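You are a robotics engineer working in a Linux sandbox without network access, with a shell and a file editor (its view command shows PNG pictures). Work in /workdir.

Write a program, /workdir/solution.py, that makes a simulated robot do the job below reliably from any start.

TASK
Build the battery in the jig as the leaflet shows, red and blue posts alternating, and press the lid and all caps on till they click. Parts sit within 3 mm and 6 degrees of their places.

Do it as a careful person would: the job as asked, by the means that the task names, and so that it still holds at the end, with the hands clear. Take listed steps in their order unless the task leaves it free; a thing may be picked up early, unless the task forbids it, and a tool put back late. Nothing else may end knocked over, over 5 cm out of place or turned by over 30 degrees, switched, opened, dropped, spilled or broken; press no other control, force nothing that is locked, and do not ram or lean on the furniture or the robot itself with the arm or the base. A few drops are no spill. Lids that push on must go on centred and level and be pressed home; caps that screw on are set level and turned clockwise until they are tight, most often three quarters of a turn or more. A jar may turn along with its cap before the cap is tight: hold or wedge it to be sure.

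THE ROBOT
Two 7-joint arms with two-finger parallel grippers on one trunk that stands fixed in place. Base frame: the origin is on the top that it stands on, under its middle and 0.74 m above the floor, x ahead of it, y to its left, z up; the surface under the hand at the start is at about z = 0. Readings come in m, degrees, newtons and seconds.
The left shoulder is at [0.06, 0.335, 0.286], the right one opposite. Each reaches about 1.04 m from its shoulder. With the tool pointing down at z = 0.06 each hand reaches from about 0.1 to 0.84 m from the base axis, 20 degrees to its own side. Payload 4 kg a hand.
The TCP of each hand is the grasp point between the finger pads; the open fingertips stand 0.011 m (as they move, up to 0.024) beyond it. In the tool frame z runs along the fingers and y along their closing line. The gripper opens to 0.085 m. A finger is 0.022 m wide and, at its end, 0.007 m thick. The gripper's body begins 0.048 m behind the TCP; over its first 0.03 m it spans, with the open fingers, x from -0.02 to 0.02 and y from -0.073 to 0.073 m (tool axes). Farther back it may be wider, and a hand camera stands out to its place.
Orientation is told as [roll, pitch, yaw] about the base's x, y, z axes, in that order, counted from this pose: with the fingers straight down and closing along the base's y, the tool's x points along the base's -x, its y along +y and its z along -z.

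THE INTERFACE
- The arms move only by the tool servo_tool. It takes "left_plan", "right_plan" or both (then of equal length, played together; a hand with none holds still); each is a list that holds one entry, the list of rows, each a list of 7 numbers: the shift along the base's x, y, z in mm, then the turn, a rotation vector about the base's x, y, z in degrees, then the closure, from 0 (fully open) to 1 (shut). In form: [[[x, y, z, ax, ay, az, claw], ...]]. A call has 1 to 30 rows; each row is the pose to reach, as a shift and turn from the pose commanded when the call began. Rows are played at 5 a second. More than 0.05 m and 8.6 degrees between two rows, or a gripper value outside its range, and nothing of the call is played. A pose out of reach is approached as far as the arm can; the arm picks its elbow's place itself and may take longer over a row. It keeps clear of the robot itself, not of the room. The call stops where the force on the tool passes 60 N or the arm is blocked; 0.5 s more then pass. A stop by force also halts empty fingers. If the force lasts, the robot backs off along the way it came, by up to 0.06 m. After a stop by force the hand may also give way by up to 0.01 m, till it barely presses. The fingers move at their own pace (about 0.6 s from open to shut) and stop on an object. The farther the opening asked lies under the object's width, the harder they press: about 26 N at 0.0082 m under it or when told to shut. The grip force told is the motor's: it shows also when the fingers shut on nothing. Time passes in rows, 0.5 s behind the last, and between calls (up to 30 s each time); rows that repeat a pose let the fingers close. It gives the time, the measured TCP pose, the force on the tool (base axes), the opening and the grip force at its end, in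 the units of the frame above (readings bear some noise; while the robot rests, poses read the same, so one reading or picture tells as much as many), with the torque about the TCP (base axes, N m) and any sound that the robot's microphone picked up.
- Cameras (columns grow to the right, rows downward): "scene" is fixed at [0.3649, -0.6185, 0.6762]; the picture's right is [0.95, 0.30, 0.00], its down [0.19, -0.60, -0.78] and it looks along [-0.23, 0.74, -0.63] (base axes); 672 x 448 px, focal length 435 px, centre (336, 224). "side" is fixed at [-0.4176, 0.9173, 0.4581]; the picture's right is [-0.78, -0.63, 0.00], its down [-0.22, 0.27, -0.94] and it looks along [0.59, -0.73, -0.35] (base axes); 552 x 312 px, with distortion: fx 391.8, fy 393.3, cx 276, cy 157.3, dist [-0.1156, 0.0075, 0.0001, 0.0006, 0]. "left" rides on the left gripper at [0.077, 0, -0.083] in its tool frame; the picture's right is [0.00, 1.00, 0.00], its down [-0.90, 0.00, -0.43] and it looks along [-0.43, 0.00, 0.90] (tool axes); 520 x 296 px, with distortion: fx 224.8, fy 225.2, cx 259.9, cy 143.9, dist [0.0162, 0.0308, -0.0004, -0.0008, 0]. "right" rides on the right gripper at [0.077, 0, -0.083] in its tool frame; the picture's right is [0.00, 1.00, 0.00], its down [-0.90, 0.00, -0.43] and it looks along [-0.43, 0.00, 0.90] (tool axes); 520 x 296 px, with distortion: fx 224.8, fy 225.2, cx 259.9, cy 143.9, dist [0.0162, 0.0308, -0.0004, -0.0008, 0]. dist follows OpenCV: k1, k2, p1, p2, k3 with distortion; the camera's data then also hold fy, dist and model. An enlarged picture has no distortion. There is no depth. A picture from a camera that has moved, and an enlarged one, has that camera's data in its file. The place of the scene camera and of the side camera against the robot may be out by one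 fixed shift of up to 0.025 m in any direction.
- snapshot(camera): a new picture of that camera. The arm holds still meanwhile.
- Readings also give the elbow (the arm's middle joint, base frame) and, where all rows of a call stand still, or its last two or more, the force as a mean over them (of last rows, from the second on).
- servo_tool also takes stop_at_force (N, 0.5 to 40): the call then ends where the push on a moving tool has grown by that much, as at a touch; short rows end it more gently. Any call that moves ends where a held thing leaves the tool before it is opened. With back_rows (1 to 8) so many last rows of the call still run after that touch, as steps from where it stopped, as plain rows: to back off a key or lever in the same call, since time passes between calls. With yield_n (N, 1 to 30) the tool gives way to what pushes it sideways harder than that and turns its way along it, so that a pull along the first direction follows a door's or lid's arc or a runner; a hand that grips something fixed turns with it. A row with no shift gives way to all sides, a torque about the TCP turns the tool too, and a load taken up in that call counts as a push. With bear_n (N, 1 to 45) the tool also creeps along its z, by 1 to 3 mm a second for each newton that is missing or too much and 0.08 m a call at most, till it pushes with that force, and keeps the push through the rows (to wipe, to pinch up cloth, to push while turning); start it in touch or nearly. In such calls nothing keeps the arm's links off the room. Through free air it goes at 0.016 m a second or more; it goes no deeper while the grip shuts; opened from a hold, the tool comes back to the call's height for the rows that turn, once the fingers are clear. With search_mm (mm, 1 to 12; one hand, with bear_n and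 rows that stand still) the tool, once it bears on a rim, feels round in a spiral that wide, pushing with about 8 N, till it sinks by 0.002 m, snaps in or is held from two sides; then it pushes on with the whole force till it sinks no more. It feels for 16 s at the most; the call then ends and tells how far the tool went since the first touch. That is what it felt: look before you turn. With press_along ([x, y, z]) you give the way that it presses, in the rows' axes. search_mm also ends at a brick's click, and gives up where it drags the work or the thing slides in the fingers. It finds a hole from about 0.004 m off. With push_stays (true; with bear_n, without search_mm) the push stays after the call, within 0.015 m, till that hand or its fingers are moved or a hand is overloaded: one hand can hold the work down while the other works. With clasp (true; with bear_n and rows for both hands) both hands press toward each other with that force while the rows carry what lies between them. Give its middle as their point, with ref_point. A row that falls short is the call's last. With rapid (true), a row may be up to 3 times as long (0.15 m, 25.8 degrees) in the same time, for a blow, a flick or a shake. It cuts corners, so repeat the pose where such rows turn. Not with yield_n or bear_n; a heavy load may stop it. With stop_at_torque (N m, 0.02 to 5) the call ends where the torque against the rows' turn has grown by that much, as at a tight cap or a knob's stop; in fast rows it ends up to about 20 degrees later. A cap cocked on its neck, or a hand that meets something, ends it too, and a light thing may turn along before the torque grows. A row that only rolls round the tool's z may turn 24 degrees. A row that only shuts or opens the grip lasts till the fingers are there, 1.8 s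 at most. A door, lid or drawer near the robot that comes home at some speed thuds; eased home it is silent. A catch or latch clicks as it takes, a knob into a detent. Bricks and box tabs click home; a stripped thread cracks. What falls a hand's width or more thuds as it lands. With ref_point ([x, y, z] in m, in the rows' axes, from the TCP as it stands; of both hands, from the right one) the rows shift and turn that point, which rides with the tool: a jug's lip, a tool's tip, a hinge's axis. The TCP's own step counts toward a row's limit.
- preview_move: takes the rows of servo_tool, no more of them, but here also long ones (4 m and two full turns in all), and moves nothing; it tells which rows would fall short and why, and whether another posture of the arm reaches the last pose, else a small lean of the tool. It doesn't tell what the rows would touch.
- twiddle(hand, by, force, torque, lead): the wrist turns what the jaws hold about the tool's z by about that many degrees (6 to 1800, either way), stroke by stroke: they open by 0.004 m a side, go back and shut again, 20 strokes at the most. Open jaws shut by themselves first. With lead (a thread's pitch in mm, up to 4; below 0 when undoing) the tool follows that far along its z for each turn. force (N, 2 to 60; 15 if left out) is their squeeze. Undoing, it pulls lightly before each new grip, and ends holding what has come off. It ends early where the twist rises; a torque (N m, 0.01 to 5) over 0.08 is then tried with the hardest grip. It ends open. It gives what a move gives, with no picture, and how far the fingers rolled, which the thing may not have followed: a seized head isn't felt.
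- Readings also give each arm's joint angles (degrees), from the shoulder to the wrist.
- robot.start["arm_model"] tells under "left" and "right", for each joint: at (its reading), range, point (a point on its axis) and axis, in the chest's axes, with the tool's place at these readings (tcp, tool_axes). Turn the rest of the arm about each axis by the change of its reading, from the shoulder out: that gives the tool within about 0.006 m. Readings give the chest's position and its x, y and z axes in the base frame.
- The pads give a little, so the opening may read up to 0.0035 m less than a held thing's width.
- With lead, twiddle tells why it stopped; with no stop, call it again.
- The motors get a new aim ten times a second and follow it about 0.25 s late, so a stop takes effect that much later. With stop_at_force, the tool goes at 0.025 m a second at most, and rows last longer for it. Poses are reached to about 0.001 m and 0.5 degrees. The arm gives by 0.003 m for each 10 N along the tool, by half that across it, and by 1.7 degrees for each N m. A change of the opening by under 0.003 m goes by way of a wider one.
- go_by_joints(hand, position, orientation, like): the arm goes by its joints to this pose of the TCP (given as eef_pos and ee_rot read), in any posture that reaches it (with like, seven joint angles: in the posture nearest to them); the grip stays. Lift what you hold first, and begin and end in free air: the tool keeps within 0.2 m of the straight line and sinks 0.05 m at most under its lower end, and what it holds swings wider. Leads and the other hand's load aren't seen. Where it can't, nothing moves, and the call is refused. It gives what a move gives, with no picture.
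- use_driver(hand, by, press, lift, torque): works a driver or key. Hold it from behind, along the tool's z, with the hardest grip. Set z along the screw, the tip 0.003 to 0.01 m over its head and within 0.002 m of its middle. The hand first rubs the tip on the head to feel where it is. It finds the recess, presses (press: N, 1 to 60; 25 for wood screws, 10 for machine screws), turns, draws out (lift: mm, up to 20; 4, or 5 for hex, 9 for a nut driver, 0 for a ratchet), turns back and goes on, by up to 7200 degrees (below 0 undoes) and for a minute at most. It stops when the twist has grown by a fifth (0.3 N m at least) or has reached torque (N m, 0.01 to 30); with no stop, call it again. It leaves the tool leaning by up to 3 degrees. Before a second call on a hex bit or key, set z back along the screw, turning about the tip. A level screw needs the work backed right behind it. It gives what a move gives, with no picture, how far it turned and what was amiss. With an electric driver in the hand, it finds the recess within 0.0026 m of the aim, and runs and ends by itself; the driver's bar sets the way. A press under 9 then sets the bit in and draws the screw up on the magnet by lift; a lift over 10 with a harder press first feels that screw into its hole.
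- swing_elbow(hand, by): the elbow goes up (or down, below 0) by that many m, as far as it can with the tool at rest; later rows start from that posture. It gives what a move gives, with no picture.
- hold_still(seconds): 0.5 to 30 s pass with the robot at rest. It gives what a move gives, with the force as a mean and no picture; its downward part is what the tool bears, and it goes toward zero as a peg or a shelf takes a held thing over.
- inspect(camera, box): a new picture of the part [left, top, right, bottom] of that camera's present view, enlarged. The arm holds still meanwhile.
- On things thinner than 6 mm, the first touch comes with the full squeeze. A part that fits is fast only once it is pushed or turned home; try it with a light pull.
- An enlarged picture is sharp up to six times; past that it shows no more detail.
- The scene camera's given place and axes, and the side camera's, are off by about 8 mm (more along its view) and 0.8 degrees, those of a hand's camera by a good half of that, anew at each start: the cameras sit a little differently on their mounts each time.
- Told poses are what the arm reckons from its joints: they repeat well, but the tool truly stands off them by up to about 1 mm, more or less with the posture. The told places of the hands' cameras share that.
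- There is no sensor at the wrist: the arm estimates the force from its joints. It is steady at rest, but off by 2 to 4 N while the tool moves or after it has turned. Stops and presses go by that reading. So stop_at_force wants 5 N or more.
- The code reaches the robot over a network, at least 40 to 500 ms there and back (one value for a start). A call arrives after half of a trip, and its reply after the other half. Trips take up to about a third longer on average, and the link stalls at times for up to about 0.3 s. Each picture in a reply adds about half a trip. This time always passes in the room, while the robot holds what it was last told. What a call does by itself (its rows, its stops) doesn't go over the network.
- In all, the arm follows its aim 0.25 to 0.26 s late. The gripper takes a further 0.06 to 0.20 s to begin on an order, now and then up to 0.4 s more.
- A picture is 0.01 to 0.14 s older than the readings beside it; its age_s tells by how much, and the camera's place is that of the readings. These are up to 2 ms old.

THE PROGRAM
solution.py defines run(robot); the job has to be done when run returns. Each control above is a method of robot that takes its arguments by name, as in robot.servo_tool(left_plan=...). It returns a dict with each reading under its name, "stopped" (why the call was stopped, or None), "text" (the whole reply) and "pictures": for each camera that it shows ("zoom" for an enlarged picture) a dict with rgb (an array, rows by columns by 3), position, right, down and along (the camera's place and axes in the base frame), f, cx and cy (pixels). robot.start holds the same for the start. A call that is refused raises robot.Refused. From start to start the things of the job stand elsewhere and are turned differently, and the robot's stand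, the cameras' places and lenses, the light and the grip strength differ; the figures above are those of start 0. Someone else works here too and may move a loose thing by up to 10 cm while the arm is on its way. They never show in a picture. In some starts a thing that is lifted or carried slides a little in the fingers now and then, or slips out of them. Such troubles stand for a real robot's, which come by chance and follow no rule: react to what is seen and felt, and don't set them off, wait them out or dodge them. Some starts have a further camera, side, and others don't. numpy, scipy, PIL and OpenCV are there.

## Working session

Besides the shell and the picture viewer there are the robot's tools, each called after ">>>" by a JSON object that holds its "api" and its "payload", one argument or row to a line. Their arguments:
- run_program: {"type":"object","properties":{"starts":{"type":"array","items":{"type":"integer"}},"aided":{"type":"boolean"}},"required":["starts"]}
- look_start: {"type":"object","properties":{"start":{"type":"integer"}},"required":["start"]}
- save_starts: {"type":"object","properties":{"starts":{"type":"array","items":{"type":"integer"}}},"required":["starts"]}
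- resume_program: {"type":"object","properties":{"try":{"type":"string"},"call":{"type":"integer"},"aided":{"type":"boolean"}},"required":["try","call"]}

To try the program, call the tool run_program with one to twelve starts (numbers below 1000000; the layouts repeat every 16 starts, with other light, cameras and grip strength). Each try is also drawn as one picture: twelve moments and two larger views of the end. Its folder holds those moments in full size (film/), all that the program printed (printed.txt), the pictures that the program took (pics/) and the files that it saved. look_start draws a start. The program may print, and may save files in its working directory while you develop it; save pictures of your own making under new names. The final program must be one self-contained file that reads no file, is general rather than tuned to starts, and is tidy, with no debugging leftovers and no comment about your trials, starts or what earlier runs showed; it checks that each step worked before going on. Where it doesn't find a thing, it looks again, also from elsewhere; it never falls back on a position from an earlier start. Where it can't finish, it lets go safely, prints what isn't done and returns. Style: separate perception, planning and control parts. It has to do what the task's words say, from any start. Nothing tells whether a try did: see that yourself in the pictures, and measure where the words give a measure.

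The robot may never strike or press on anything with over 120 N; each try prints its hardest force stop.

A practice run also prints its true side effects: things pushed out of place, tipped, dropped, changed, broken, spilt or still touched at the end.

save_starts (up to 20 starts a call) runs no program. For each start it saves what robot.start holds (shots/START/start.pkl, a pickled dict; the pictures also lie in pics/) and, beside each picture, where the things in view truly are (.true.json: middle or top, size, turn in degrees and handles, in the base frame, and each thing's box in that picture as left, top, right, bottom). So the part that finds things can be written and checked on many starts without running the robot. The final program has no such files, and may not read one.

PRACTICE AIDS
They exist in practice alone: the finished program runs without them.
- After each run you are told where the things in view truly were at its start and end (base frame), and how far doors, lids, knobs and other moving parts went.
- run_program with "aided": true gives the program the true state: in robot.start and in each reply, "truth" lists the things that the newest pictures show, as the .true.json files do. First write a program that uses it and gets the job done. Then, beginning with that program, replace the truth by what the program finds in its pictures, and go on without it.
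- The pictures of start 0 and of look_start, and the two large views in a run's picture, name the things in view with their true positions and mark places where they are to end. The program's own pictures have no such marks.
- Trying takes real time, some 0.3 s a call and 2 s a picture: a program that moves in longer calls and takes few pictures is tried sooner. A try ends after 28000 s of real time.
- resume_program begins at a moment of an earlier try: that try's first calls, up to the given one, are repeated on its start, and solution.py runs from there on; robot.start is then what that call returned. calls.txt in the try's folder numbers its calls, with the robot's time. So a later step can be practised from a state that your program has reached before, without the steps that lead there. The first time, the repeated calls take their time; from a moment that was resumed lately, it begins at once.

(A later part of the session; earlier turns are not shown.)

View /workdir/dev/scenes0.png

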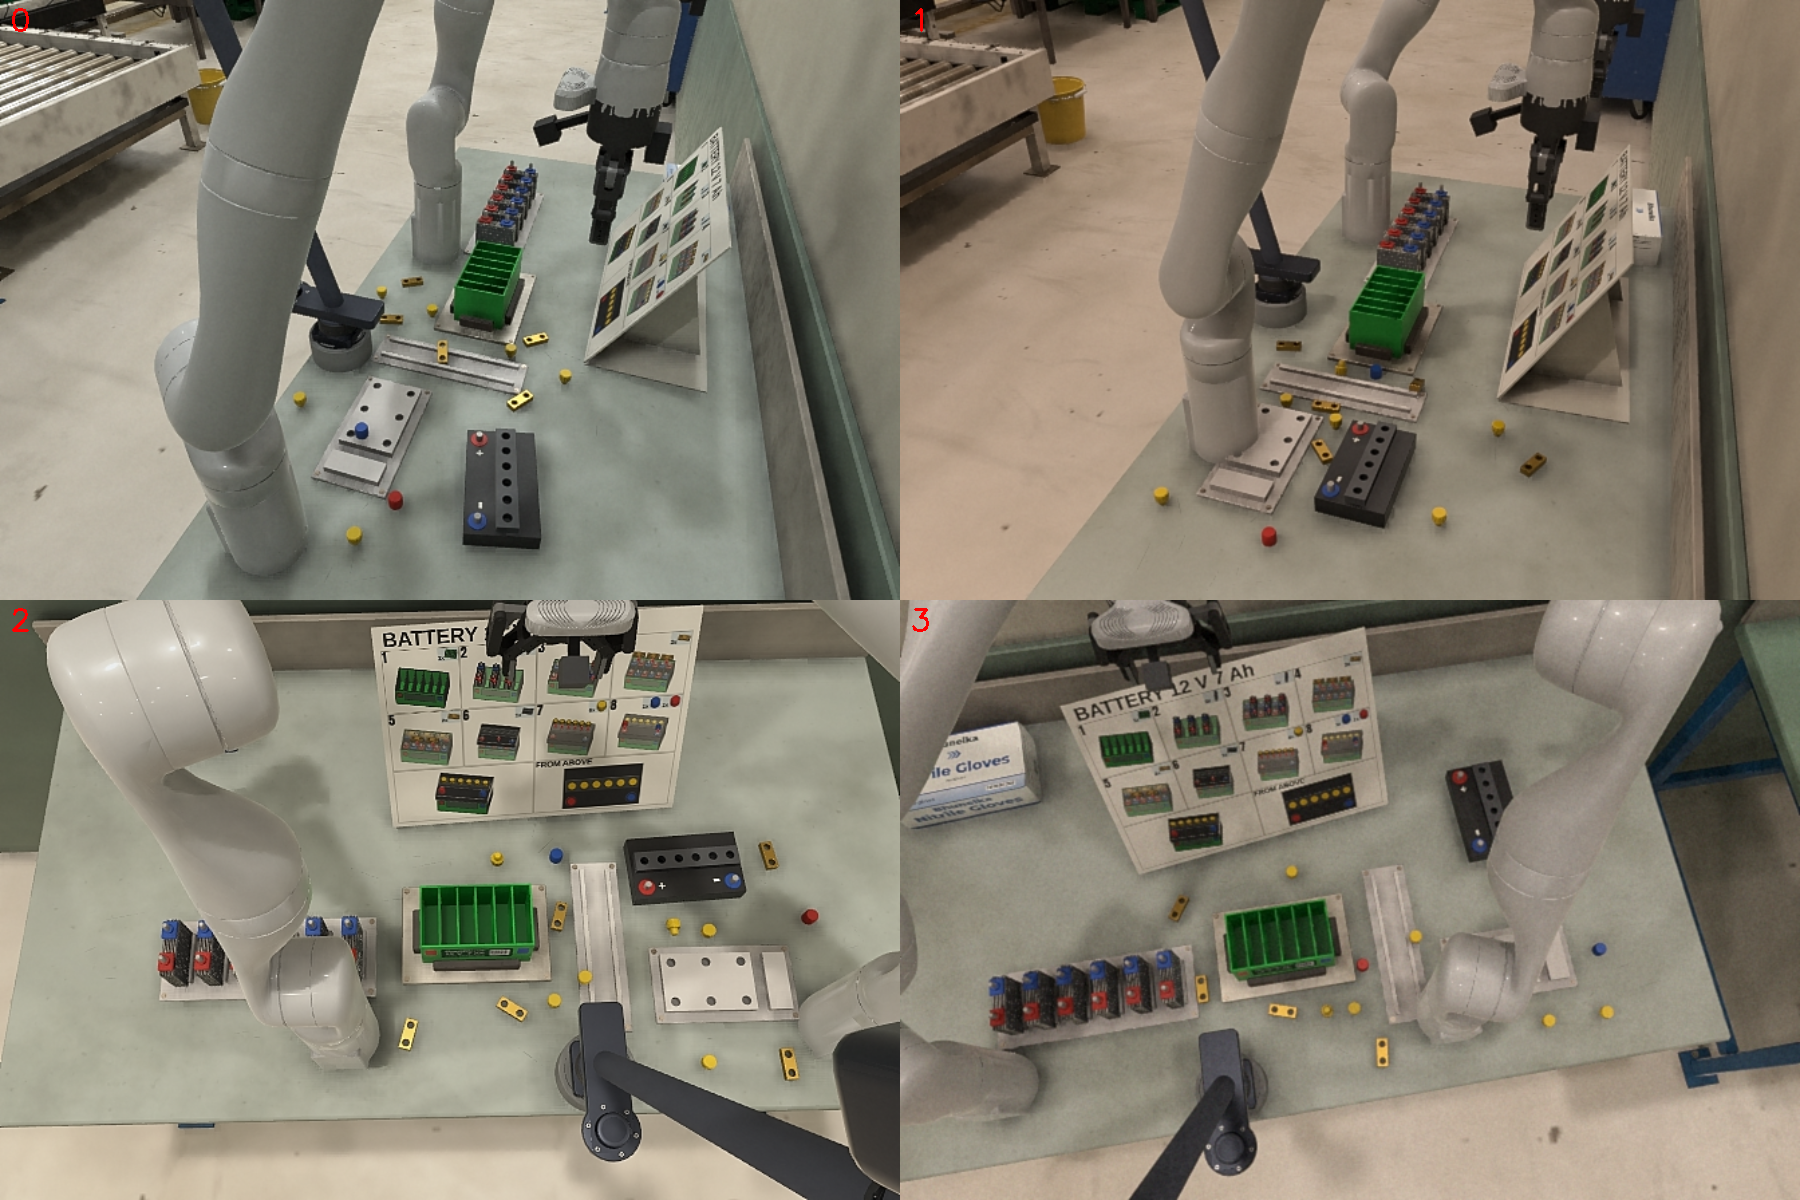

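View /workdir/dev/scenes1.png

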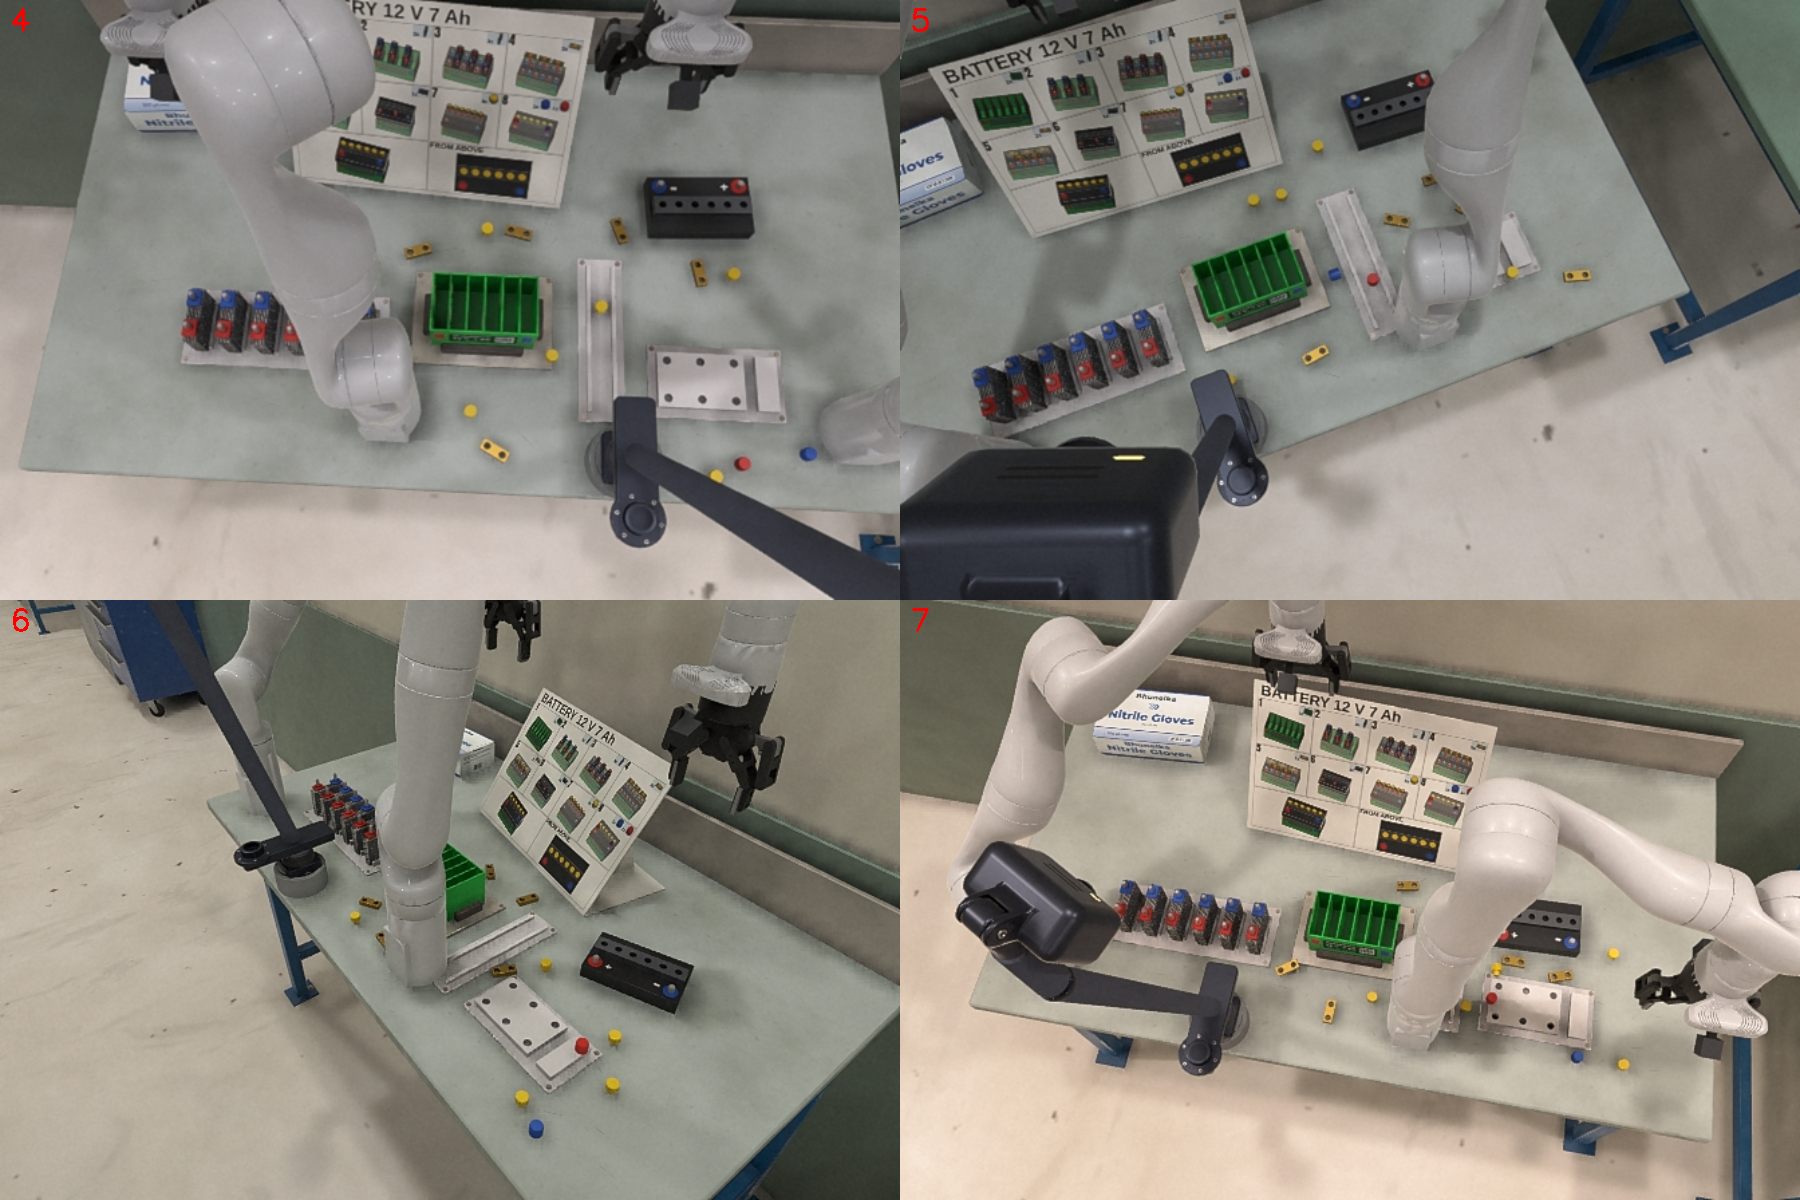

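View /workdir/dev/scenes2.png

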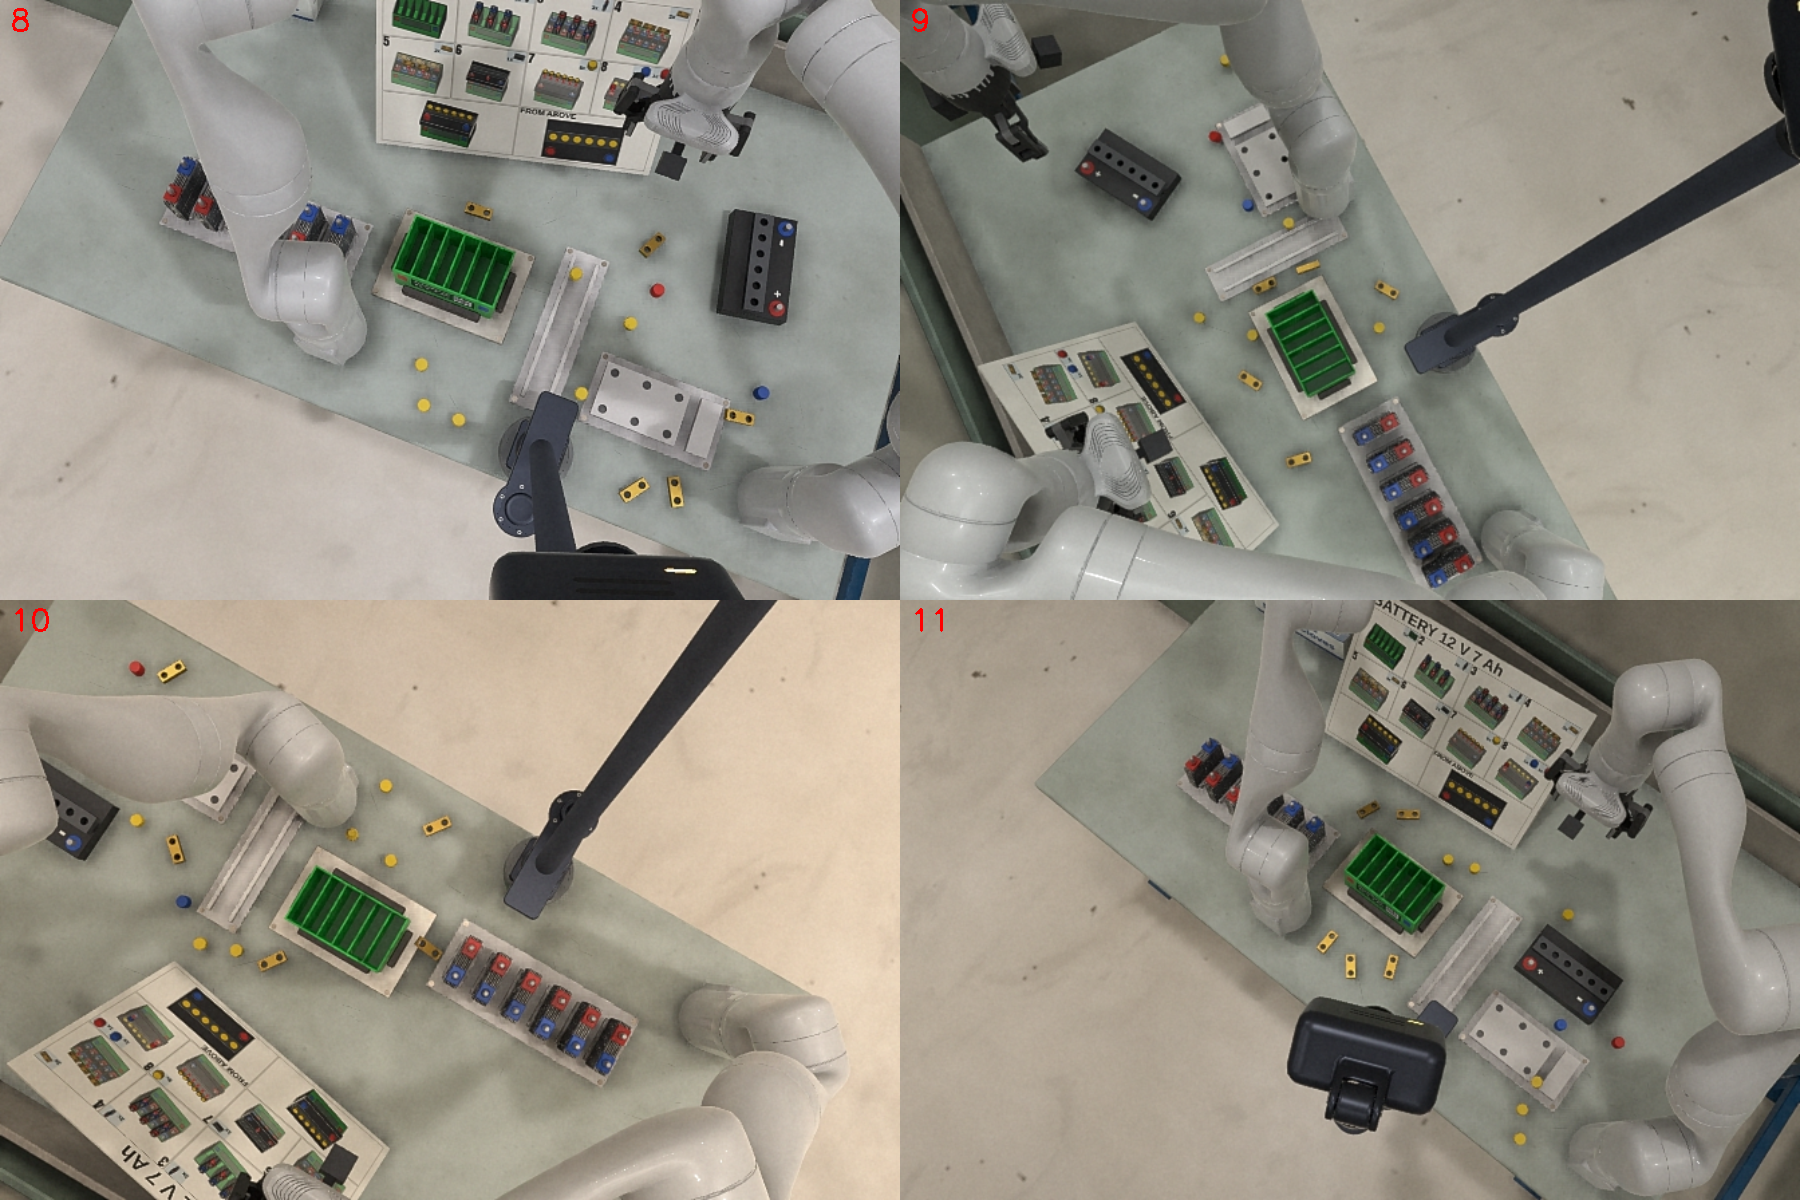

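View /workdir/dev/scenes3.png

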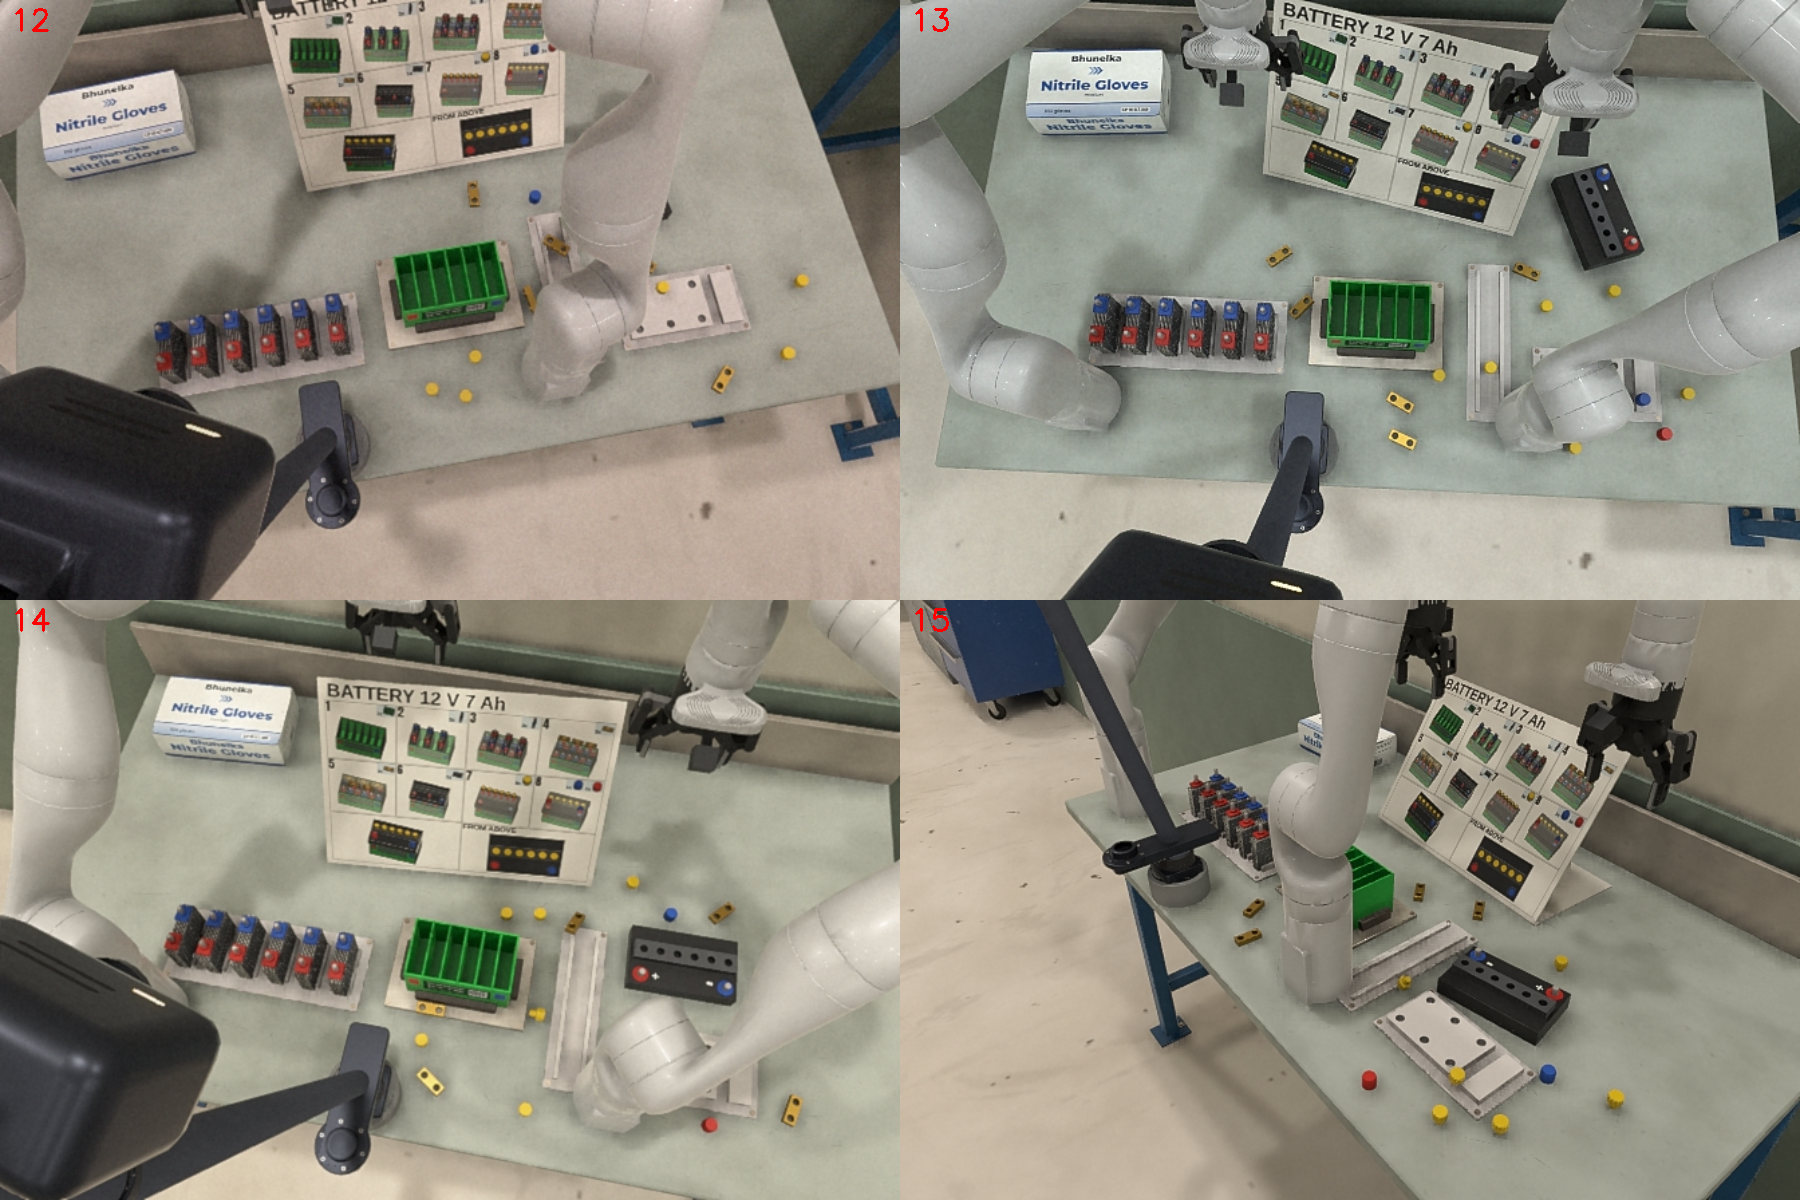

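```bash
cd /workdir; python3 -c "
import json
for s in range(16):
    t=json.load(open(f'shots/{s}/pics/000_scene.true.json'))['things']
    print('== start',s, len(t))
    pg=[x for x in t if x['name']=='plate group']
    print('  pg',len(pg),pg[0]['centre'],pg[-1]['centre'],[x['yaw'] for x in pg])
    for x in t:
        if x['name']!='plate group' and (x['tilt']!=0 or x['name'] not in('cell link','vent cap') or x['foot_top_z'][0]>0.001): print('  ',x['name'],x['centre'],x['size'],x['yaw'],x['tilt'],x['foot_top_z'], {k:v for k,v in x.items() if k not in('name','centre','size','yaw','tilt','foot_top_z','box')})
"
```

```text
== start 0 16
  pg 6 [0.17, 0.61, 0.05] [0.17, 0.37, 0.05] [-90.0, -90.0, -90.0, -90.0, -90.0, -90.0]
   cell link [0.166, 0.032, 0.017] [0.041, 0.016, 0.01] 108.0 16 [0.006, 0.028] {}
   battery lid [0.314, -0.179, 0.02] [0.157, 0.094, 0.04] -76.0 0 [0.0, 0.04] {}
== start 1 16
  pg 6 [0.17, 0.41, 0.05] [0.17, 0.17, 0.05] [-90.0, -90.0, -90.0, -90.0, -90.0, -90.0]
   cell link [0.286, -0.135, 0.012] [0.041, 0.016, 0.01] -90.0 22 [0.0, 0.025] {}
   battery lid [0.27, -0.335, 0.02] [0.157, 0.094, 0.04] -90.0 0 [0.0, 0.04] {}
   vent cap [0.163, -0.132, 0.014] [0.018, 0.018, 0.022] -86.0 152 [0.0, 0.028] {}
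== start 2 16
  pg 6 [0.17, 0.56, 0.05] [0.17, 0.32, 0.05] [-90.0, -90.0, -90.0, -90.0, -90.0, -90.0]
   battery lid [0.289, -0.154, 0.02] [0.157, 0.094, 0.04] -87.0 0 [0.0, 0.04] {}
   vent cap [0.201, -0.13, 0.009] [0.018, 0.018, 0.022] -89.0 90 [-0.004, 0.021] {}
   vent cap [0.128, 0.003, 0.017] [0.018, 0.018, 0.022] -15.0 0 [0.006, 0.028] {}
   vent cap [0.313, 0.115, 0.011] [0.018, 0.018, 0.022] 100.0 180 [0.0, 0.022] {}
== start 3 16
  pg 6 [0.17, 0.31, 0.05] [0.17, 0.07, 0.05] [-90.0, -90.0, -90.0, -90.0, -90.0, -90.0]
   cell link [0.154, 0.031, 0.005] [0.041, 0.016, 0.01] 1.0 180 [0.0, 0.01] {}
   battery lid [0.371, -0.459, 0.02] [0.157, 0.094, 0.04] -177.0 0 [0.0, 0.04] {}
   vent cap [0.179, -0.304, 0.017] [0.018, 0.018, 0.022] -3.0 0 [0.006, 0.028] {}
   vent cap [0.09, -0.152, 0.011] [0.018, 0.018, 0.022] -127.0 180 [0.0, 0.022] {}
== start 4 16
  pg 6 [0.17, 0.61, 0.05] [0.17, 0.37, 0.05] [-90.0, -90.0, -90.0, -90.0, -90.0, -90.0]
   battery lid [0.395, -0.127, 0.02] [0.157, 0.094, 0.04] 93.0 0 [0.0, 0.04] {}
   vent cap [0.144, 0.099, 0.019] [0.018, 0.018, 0.022] -171.0 0 [0.008, 0.03] {}
   vent cap [0.223, 0.027, 0.017] [0.018, 0.018, 0.022] 159.0 0 [0.006, 0.028] {}
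== start 5 16
  pg 6 [0.17, 0.31, 0.05] [0.17, 0.07, 0.05] [-90.0, -90.0, -90.0, -90.0, -90.0, -90.0]
   battery lid [0.408, -0.42, 0.02] [0.157, 0.094, 0.04] 88.0 0 [0.0, 0.04] {}
== start 6 16
  pg 6 [0.17, 0.21, 0.05] [0.17, -0.03, 0.05] [-90.0, -90.0, -90.0, -90.0, -90.0, -90.0]
   battery lid [0.334, -0.56, 0.02] [0.157, 0.094, 0.04] -68.0 0 [0.0, 0.04] {}
== start 7 16
  pg 6 [0.17, 0.21, 0.05] [0.17, -0.03, 0.05] [-90.0, -90.0, -90.0, -90.0, -90.0, -90.0]
   cell link [0.116, -0.094, 0.01] [0.041, 0.016, 0.01] -57.0 16 [0.0, 0.02] {}
   battery lid [0.275, -0.522, 0.02] [0.157, 0.094, 0.04] -88.0 0 [0.0, 0.04] {}
== start 8 16
  pg 6 [0.17, 0.61, 0.05] [0.17, 0.37, 0.05] [-90.0, -90.0, -90.0, -90.0, -90.0, -90.0]
   cell link [0.154, -0.254, 0.008] [0.041, 0.016, 0.01] -80.0 9 [0.0, 0.017] {}
   battery lid [0.375, -0.213, 0.02] [0.157, 0.094, 0.04] 10.0 0 [0.0, 0.04] {}
   vent cap [0.263, 0.033, 0.017] [0.018, 0.018, 0.022] -71.0 0 [0.006, 0.028] {}
== start 9 16
  pg 6 [0.17, 0.31, 0.05] [0.17, 0.07, 0.05] [-90.0, -90.0, -90.0, -90.0, -90.0, -90.0]
   cell link [0.144, -0.225, 0.008] [0.041, 0.016, 0.01] 172.0 90 [0.0, 0.016] {}
   cell link [0.225, -0.232, 0.008] [0.041, 0.016, 0.01] 178.0 24 [0.0, 0.016] {}
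   battery lid [0.348, -0.52, 0.02] [0.157, 0.094, 0.04] 120.0 0 [0.0, 0.04] {}
   vent cap [0.139, -0.307, 0.017] [0.018, 0.018, 0.022] 99.0 0 [0.006, 0.028] {}
== start 10 16
  pg 6 [0.17, 0.21, 0.05] [0.17, -0.03, 0.05] [-90.0, -90.0, -90.0, -90.0, -90.0, -90.0]
   cell link [0.178, -0.083, 0.01] [0.041, 0.016, 0.01] 83.0 14 [0.0, 0.02] {}
   battery lid [0.274, -0.669, 0.02] [0.157, 0.094, 0.04] 88.0 0 [0.0, 0.04] {}
   vent cap [0.089, -0.267, 0.011] [0.018, 0.018, 0.022] 98.0 180 [0.0, 0.022] {}
== start 11 16
  pg 6 [0.17, 0.61, 0.05] [0.17, 0.37, 0.05] [-90.0, -90.0, -90.0, -90.0, -90.0, -90.0]
   battery lid [0.269, -0.124, 0.02] [0.157, 0.094, 0.04] -90.0 0 [0.0, 0.04] {}
== start 12 16
  pg 6 [0.17, 0.21, 0.05] [0.17, -0.03, 0.05] [-90.0, -90.0, -90.0, -90.0, -90.0, -90.0]
   cell link [0.244, -0.375, 0.019] [0.041, 0.016, 0.01] 46.0 0 [0.014, 0.024] {}
   cell link [0.168, -0.32, 0.008] [0.041, 0.016, 0.01] -171.0 90 [0.0, 0.016] {}
   battery lid [0.338, -0.509, 0.02] [0.157, 0.094, 0.04] -175.0 0 [0.0, 0.04] {}
== start 13 16
  pg 6 [0.17, 0.31, 0.05] [0.17, 0.07, 0.05] [-90.0, -90.0, -90.0, -90.0, -90.0, -90.0]
   cell link [0.219, 0.019, 0.01] [0.041, 0.016, 0.01] -45.0 14 [0.0, 0.019] {}
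   battery lid [0.392, -0.447, 0.02] [0.157, 0.094, 0.04] 19.0 0 [0.0, 0.04] {}
   vent cap [0.135, -0.274, 0.017] [0.018, 0.018, 0.022] 97.0 0 [0.006, 0.028] {}
== start 14 16
  pg 6 [0.17, 0.31, 0.05] [0.17, 0.07, 0.05] [-90.0, -90.0, -90.0, -90.0, -90.0, -90.0]
   cell link [0.307, -0.257, 0.013] [0.041, 0.016, 0.01] 157.0 24 [0.0, 0.026] {}
   cell link [0.134, -0.066, 0.013] [0.041, 0.016, 0.01] -90.0 0 [0.008, 0.018] {}
   battery lid [0.269, -0.419, 0.02] [0.157, 0.094, 0.04] -90.0 0 [0.0, 0.04] {}
   vent cap [0.157, -0.219, 0.009] [0.018, 0.018, 0.022] -3.0 90 [-0.002, 0.019] {}
== start 15 16
  pg 6 [0.17, 0.21, 0.05] [0.17, -0.03, 0.05] [-90.0, -90.0, -90.0, -90.0, -90.0, -90.0]
   battery lid [0.24, -0.516, 0.02] [0.157, 0.094, 0.04] 102.0 0 [0.0, 0.04] {}
   vent cap [0.146, -0.417, 0.014] [0.018, 0.018, 0.022] 73.0 150 [-0.001, 0.029] {}
```

>>> {"api": "look_start", "payload": {
  "start": 2
}}

```text
time: 0.0
left_eef_pos: [0.4034, 0.4549, 0.3149]
left_ee_rot: [0.0, 0.0, 0.1]
left_ft_force: [0.0, 0.0, 0.0]
left_torque: [0.0, 0.0, 0.0]
left_grip_width: 0.0852
left_grasp_force: 0.0
left_joint angles: [-0.5, 8.2, 23.1, 96.6, -3.3, 75.8, -155.9]
left_elbow: [0.1228, 0.3362, 0.7021]
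right_eef_pos: [0.3701, 0.0676, 0.3781]
right_ee_rot: [0.0, 0.0, 0.0]
right_ft_force: [0.0, 0.0, 0.0]
right_torque: [0.0, 0.0, 0.0]
right_grip_width: 0.0852
right_grasp_force: 0.1
right_joint angles: [54.6, 26.9, 5.1, 58.2, -2.3, 95.0, 129.8]
right_elbow: [0.1749, -0.1771, 0.661]
chest position: [0.0, -0.0002, 0.2858]
chest axes: [[1.0, 0.0004, 0.0], [-0.0004, 1.0, 0.0], [0.0, 0.0, 1.0]]
pictures: runs/002_start2/pics/000_scene.png, runs/002_start2/pics/000_right.png, runs/002_start2/pics/000_left.png, runs/002_start2/pics/000_side.png
```

View /workdir/runs/002_start2/pics/000_scene.png

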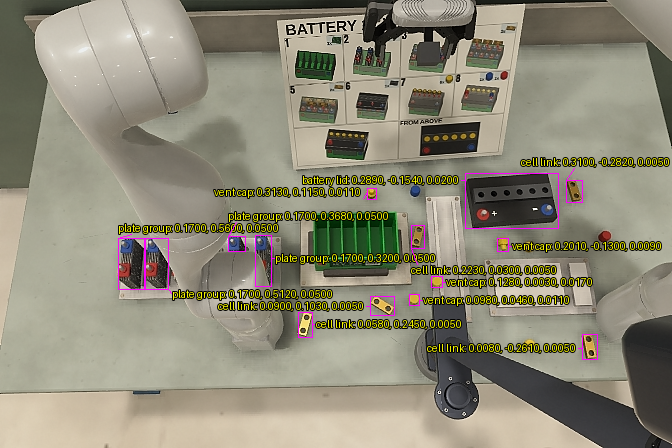

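```bash
cd /workdir; python3 -c "
import json,pickle,numpy as np
for s in range(16):
    t=json.load(open(f'shots/{s}/pics/000_scene.true.json'))['things']
    y0=t[0]['centre'][1]
    print('== start',s,y0, ' '.join('%s(%.3f,%.3f)'%(x['name'][0],x['centre'][0],x['centre'][1]) for x in t if x['name'] in('cell link','vent cap')))
for s in range(16):
    d=pickle.load(open(f'shots/{s}/start.pkl','rb'))
    print(s,d['left_joint angles'],d['right_joint angles'],d['arm_model']['left']['point'][0],d['arm_model']['right']['point'][0],d['chest position'])
"; ls runs/002_start2 runs/002_start2/pics
```

```text
== start 0 0.61 c(0.304,0.122) c(0.307,-0.021) c(0.047,0.212) c(0.050,0.097) c(0.166,0.032) v(0.008,0.154) v(0.161,-0.302) v(-0.008,-0.127) v(0.366,0.043)
== start 1 0.41 c(0.286,-0.135) c(0.169,-0.219) c(0.479,-0.245) c(0.197,-0.311) c(0.058,-0.093) v(0.163,-0.132) v(0.112,-0.235) v(0.030,-0.463) v(0.197,-0.255)
== start 2 0.56 c(0.090,0.103) c(0.008,-0.261) c(0.223,0.030) c(0.310,-0.282) c(0.058,0.245) v(0.201,-0.130) v(0.128,0.003) v(0.098,0.046) v(0.313,0.115)
== start 3 0.31 c(0.016,-0.223) c(0.154,0.031) c(0.255,-0.581) c(0.289,0.054) c(0.101,-0.086) v(0.179,-0.304) v(0.086,-0.193) v(0.019,-0.566) v(0.090,-0.152)
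== start 4 0.61 c(0.306,0.303) c(0.008,0.177) c(0.343,0.150) c(0.289,-0.125) c(0.354,-0.006) v(0.144,0.099) v(0.223,0.027) v(0.286,-0.173) v(0.060,0.213)
== start 5 0.31 c(0.272,-0.439) c(0.065,-0.154) c(0.037,-0.587) c(0.217,-0.469) c(0.225,-0.353) v(0.072,-0.019) v(0.330,-0.192) v(0.335,-0.148) v(0.389,-0.277)
== start 6 0.21 c(0.320,-0.310) c(0.164,-0.426) c(0.074,-0.141) c(0.317,-0.200) c(0.042,-0.246) v(0.026,-0.171) v(0.203,-0.631) v(0.139,-0.684) v(0.027,-0.627)
== start 7 0.21 c(0.190,-0.576) c(0.116,-0.094) c(0.315,-0.281) c(0.052,-0.183) c(0.202,-0.491) v(0.088,-0.252) v(0.048,-0.691) v(0.102,-0.416) v(0.436,-0.515)
== start 8 0.61 c(0.023,-0.202) c(0.307,0.201) c(0.004,-0.148) c(0.154,-0.254) c(0.353,-0.059) v(0.263,0.033) v(0.057,0.193) v(0.224,-0.066) v(0.004,0.115)
== start 9 0.31 c(0.144,-0.225) c(0.307,0.057) c(0.042,-0.127) c(0.225,-0.232) c(0.320,-0.098) v(0.281,-0.163) v(0.024,-0.461) v(0.347,-0.232) v(0.139,-0.307)
== start 10 0.21 c(0.310,-0.273) c(0.178,-0.083) c(0.241,-0.483) c(0.012,-0.630) c(0.014,-0.164) v(0.095,-0.196) v(0.232,-0.550) v(0.089,-0.267) v(0.322,-0.324)
== start 11 0.61 c(0.091,0.119) c(0.057,0.232) c(0.333,0.268) c(0.048,0.173) c(0.295,0.331) v(0.355,-0.065) v(-0.003,-0.217) v(0.305,0.158) v(0.037,-0.194)
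== start 12 0.21 c(0.244,-0.375) c(0.199,-0.503) c(0.168,-0.320) c(0.000,-0.573) c(0.358,-0.267) v(0.094,-0.220) v(0.039,-0.196) v(0.019,-0.674) v(0.124,-0.730)
== start 13 0.31 c(0.295,-0.335) c(0.078,-0.140) c(0.219,0.019) c(0.022,-0.145) c(0.302,0.060) v(0.237,-0.362) v(0.135,-0.274) v(0.022,-0.400) v(0.267,-0.469)
== start 14 0.31 c(0.307,-0.257) c(0.134,-0.066) c(0.369,-0.478) c(0.033,-0.086) c(0.087,-0.585) v(0.302,-0.151) v(0.086,-0.063) v(0.018,-0.221) v(0.157,-0.219)
== start 15 0.21 c(0.296,-0.074) c(0.359,-0.356) c(0.317,-0.258) c(0.024,-0.185) c(0.070,-0.126) v(0.031,-0.611) v(0.146,-0.417) v(0.212,-0.721) v(0.354,-0.526)
0 [5.3, 12.4, 41.0, 84.1, -8.1, 86.5, -144.5] [48.1, 23.5, -0.8, 75.3, 0.3, 81.2, 131.1] [0.06, 0.33, -0.1283] [0.06, -0.33, -0.1283] [0.0001, 0.0001, 0.2858]
1 [-35.9, 26.5, -70.3, 78.0, 24.9, 92.2, 148.8] [-3.4, 19.1, -41.8, 81.3, 12.7, 84.5, 142.0] [0.06, 0.33, -0.1283] [0.06, -0.33, -0.1283] [0.0, 0.0002, 0.2856]
2 [-0.5, 8.2, 23.1, 96.6, -3.3, 75.8, -155.9] [54.6, 26.9, 5.1, 58.2, -2.3, 95.0, 129.8] [0.06, 0.33, -0.1283] [0.06, -0.33, -0.1283] [0.0, -0.0002, 0.2858]
3 [43.7, 33.3, 2.8, 47.3, -1.5, 99.4, 138.3] [-22.1, 24.0, 20.8, 83.3, -8.6, 74.3, -136.5] [0.06, 0.33, -0.1283] [0.06, -0.33, -0.1283] [-0.0001, -0.0, 0.2859]
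4 [-10.1, 10.6, 28.6, 91.9, -5.2, 78.7, -140.8] [48.0, 22.7, -0.6, 68.5, 0.2, 88.9, 131.4] [0.06, 0.33, -0.1283] [0.06, -0.33, -0.1283] [-0.0, -0.0001, 0.2858]
5 [32.7, 42.7, -8.7, 42.0, 5.8, 95.6, 141.5] [-14.1, 20.7, 27.6, 80.7, -9.5, 80.9, -138.3] [0.06, 0.33, -0.1283] [0.06, -0.33, -0.1283] [0.0001, 0.0, 0.2859]
6 [45.6, 35.7, 3.5, 43.3, -2.1, 101.1, 136.9] [-22.6, 10.7, 19.2, 89.1, -3.5, 80.8, -137.9] [0.06, 0.33, -0.1283] [0.06, -0.33, -0.1283] [-0.0, -0.0003, 0.2857]
7 [47.0, 37.5, 4.1, 39.9, -2.6, 102.6, 135.8] [-83.4, 5.7, 7.2, 98.9, -0.7, 75.5, -89.3] [0.06, 0.33, -0.1283] [0.06, -0.33, -0.1283] [0.0001, -0.0001, 0.2858]
8 [-18.4, 15.5, 24.9, 80.2, -6.5, 85.7, -137.1] [46.1, 21.5, -0.1, 83.4, 0.0, 75.2, 133.9] [0.06, 0.33, -0.1283] [0.06, -0.33, -0.1283] [0.0, 0.0, 0.2856]
9 [36.8, 34.0, -13.6, 47.2, 7.6, 99.4, 133.2] [2.4, 7.9, 33.6, 91.8, -4.4, 81.6, -148.5] [0.06, 0.33, -0.1283] [0.06, -0.33, -0.1283] [0.0001, -0.0001, 0.2858]
10 [44.6, 34.4, 3.1, 45.5, -1.8, 100.1, 137.7] [-15.4, 24.8, 30.4, 77.6, -12.4, 80.9, -134.6] [0.06, 0.33, -0.1283] [0.06, -0.33, -0.1283] [0.0002, -0.0, 0.2857]
11 [-8.2, 24.8, 36.3, 77.8, -14.4, 82.0, -136.1] [48.4, 21.6, 2.0, 76.6, -0.7, 81.8, 133.5] [0.06, 0.33, -0.1283] [0.06, -0.33, -0.1283] [0.0001, 0.0, 0.2859]
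12 [45.4, 35.5, 3.5, 43.5, -2.0, 101.0, 136.9] [17.7, 12.4, 48.8, 94.1, -9.5, 77.9, -147.6] [0.06, 0.33, -0.1283] [0.06, -0.33, -0.1283] [-0.0001, -0.0002, 0.2859]
13 [13.1, 24.6, -27.9, 83.3, 11.6, 75.0, 138.0] [115.3, -28.0, 72.1, 98.2, 26.6, 90.9, 135.2] [0.06, 0.33, -0.1283] [0.06, -0.33, -0.1283] [0.0, -0.0, 0.2857]
14 [20.6, 37.8, -21.7, 58.2, 13.2, 86.0, 140.9] [-53.6, 39.5, -94.4, 95.4, 39.4, 88.6, 136.9] [0.06, 0.33, -0.1283] [0.06, -0.33, -0.1283] [0.0001, 0.0, 0.2859]
15 [41.8, 37.8, -9.4, 57.2, 5.8, 85.3, 130.2] [0.4, 16.2, 36.5, 95.8, -10.1, 71.4, -141.7] [0.06, 0.33, -0.1283] [0.06, -0.33, -0.1283] [0.0001, 0.0, 0.2858]
runs/002_start2:
pics

runs/002_start2/pics:
000_left.json
000_left.png
000_right.json
000_right.png
000_scene.json
000_scene.png
000_side.json
000_side.png
```

```bash
cd /workdir; cat > solution.py <<'EOF'
import numpy as np, time, os, sys, pickle
def run(robot):
    print(os.getcwd(), [m for m in dir(robot) if not m.startswith('_')])
    for box in ([280,20,520,180],[280,35,400,115],[400,35,520,115],[285,80,405,165],[400,80,520,165],[295,205,415,290],[460,160,580,240],[470,245,610,320],[400,190,500,330],[400,290,520,420]):
        t=time.time()
        r=robot.inspect(camera='scene',box=box)
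        print(time.time()-t, r['text'], {c:{k:(v if k!='rgb' else v.shape) for k,v in p.items()} for c,p in r['pictures'].items()})
    t=time.time()
    r=robot.servo_tool(right_plan=[[[0,-30*i,0,0,0,0,0] for i in range(1,5)]])
    print(time.time()-t, r['text'], r.keys(), r['pictures'].keys())
    t=time.time()
    r=robot.preview_move(right_plan=[[[-200,-200,-300,0,0,0,0]]])
    print(time.time()-t, r)
    t=time.time()
    r=robot.snapshot(camera='right')
    print(time.time()-t, r['text'])
    t=time.time()
    r=robot.inspect(camera='right',box=[0,0,520,296])
    print(time.time()-t, r['text'], {c:{k:(v if k!='rgb' else v.shape) for k,v in p.items()} for c,p in r['pictures'].items()})
    r=robot.inspect(camera='right',box=[100,150,200,250])
    print(time.time()-t, r['text'], {c:{k:(v if k!='rgb' else v.shape) for k,v in p.items()} for c,p in r['pictures'].items()})
EOF
```

```text
(no output)
```

>>> {"api": "run_program", "payload": {
  "starts": [2]
}}

```text
start 2: the program ran to its end; ended at 10 s after 15 calls; force stops 0; side effects: none; picture: runs/003_start2/film.png
truly, at the start (base frame, m): plate group middle [0.17, 0.56, 0.05], turned -90.0 degrees; plate group middle [0.17, 0.512, 0.05], turned -90.0 degrees; plate group middle [0.17, 0.464, 0.05], turned -90.0 degrees; plate group middle [0.17, 0.416, 0.05], turned -90.0 degrees; plate group middle [0.17, 0.368, 0.05], turned -90.0 degrees; plate group middle [0.17, 0.32, 0.05], turned -90.0 degrees; cell link middle [0.09, 0.103, 0.005], turned 57.0 degrees; cell link middle [0.008, -0.261, 0.005], turned 2.0 degrees; cell link middle [0.223, 0.03, 0.005], turned 164.0 degrees; cell link middle [0.31, -0.282, 0.005], turned -173.0 degrees; cell link middle [0.058,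 0.245, 0.005], turned 164.0 degrees; battery lid middle [0.289, -0.154, 0.02], turned -87.0 degrees; vent cap middle [0.201, -0.13, 0.009], turned -89.0 degrees; vent cap middle [0.128, 0.003, 0.017], turned -15.0 degrees; vent cap middle [0.098, 0.046, 0.011], turned -139.0 degrees; vent cap middle [0.313, 0.115, 0.011], turned 100.0 degrees
truly, at the end (base frame, m): plate group middle [0.17, 0.56, 0.05], turned -90.0 degrees; plate group middle [0.17, 0.512, 0.05], turned -90.0 degrees; plate group middle [0.17, 0.464, 0.05], turned -90.0 degrees; plate group middle [0.17, 0.416, 0.05], turned -90.0 degrees; plate group middle [0.17, 0.368, 0.05], turned -90.0 degrees; plate group middle [0.17, 0.32, 0.05], turned -90.0 degrees; cell link middle [0.09, 0.103, 0.005], turned 57.0 degrees; cell link middle [0.008, -0.261, 0.005], turned 2.0 degrees; cell link middle [0.223, 0.03, 0.005], turned 164.0 degrees; cell link middle [0.31, -0.282, 0.005], turned -173.0 degrees; cell link middle [0.058, 0.245, 0.005], turned 164.0 degrees; battery lid middle [0.289, -0.154, 0.02], turned -87.0 degrees; vent cap middle [0.201, -0.13, 0.009], turned -89.0 degrees; vent cap middle [0.128, 0.003, 0.017], turned -15.0 degrees; vent cap middle [0.098, 0.046, 0.011], turned -139.0 degrees; vent cap middle [0.313, 0.115, 0.011], turned 100.0 degrees
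079, 'rgb': (448, 672, 3)}}
1.7670836448669434 time: 7.2
left_eef_pos: [0.4036, 0.4548, 0.3149]
left_ee_rot: [0.0, 0.0, 0.1]
left_ft_force: [-0.4, 0.4, 0.4]
left_torque: [-0.1, -0.1, -0.04]
left_grip_width: 0.0852
left_grasp_force: 0.1
left_joint angles: [-0.5, 8.3, 23.1, 96.6, -3.4, 75.8, -155.9]
left_elbow: [0.1228, 0.3362, 0.7021]
right_eef_pos: [0.3701, -0.0528, 0.379]
right_ee_rot: [0.2, -0.1, 0.0]
right_ft_force: [-1.2, 1.3, -1.0]
right_torque: [-0.39, -0.24, 0.16]
right_grip_width: 0.0852
right_grasp_force: 0.2
right_joint angles: [45.3, 13.7, 5.1, 77.4, -1.3, 88.8, 139.7]
right_elbow: [0.134, -0.262, 0.6941]
right joints allow a turn about the tool's z of: [360.0, -40.0]
chest position: [0.0, -0.0002, 0.2858]
chest axes: [[1.0, 0.0, 0.0], [0.0, 1.0, 0.0], [0.0, 0.0, 1.0]] dict_keys(['stopped', 'text', 'time', 'left_eef_pos', 'left_ee_rot', 'left_ft_force', 'left_torque', 'left_grip_width', 'left_grasp_force', 'left_joint angles', 'left_elbow', 'right_eef_pos', 'right_ee_rot', 'right_ft_force', 'right_torque', 'right_grip_width', 'right_grasp_force', 'right_joint angles', 'right_elbow', "right joints allow a turn about the tool's z of", 'chest position', 'chest axes', 'pictures']) dict_keys([])
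0.5776369571685791 {'stopped': None, 'text': 'right hand would fall short: row 1 (row 1: joint 4 at its end (1 is at the shoulder); short by 0.075 m and 0.0 degrees; no clear posture reaches the last pose from here; it does with the tool turned by [-11.0, 11.0, 0.0] degrees about the base axes)', 'right hand would fall short': 'row 1 (row 1: joint 4 at its end (1 is at the shoulder); short by 0.075 m and 0.0 degrees; no clear posture reaches the last pose from here; it does with the tool turned by [-11.0, 11.0, 0.0] degrees about the base axes)', 'pictures': {}}
0.9810969829559326 taken
1.0031859874725342 1.01 times; it has an f, cx and cy of its own {'zoom': {'position': array([ 0.2923, -0.0525,  0.4615]), 'right': array([ 9.e-04,  1.e+00, -9.e-04]), 'down': array([ 9.025e-01, -5.000e-04,  4.306e-01]), 'along': array([ 0.4306, -0.0012, -0.9025]), 'f': 227.4, 'cx': 259.3, 'cy': 143.5, 'age_s': 0.096, 'rgb': (295, 520, 3)}}
1.869495153427124 2.98 times; it has an f, cx and cy of its own {'zoom': {'position': array([ 0.2923, -0.0526,  0.4616]), 'right': array([ 9.e-04,  1.e+00, -8.e-04]), 'down': array([ 9.025e-01, -5.000e-04,  4.307e-01]), 'along': array([ 0.4307, -0.0011, -0.9025]), 'f': 669.7, 'cx': 582.7, 'cy': -18.2, 'age_s': 0.091, 'rgb': (295, 520, 3)}}
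```

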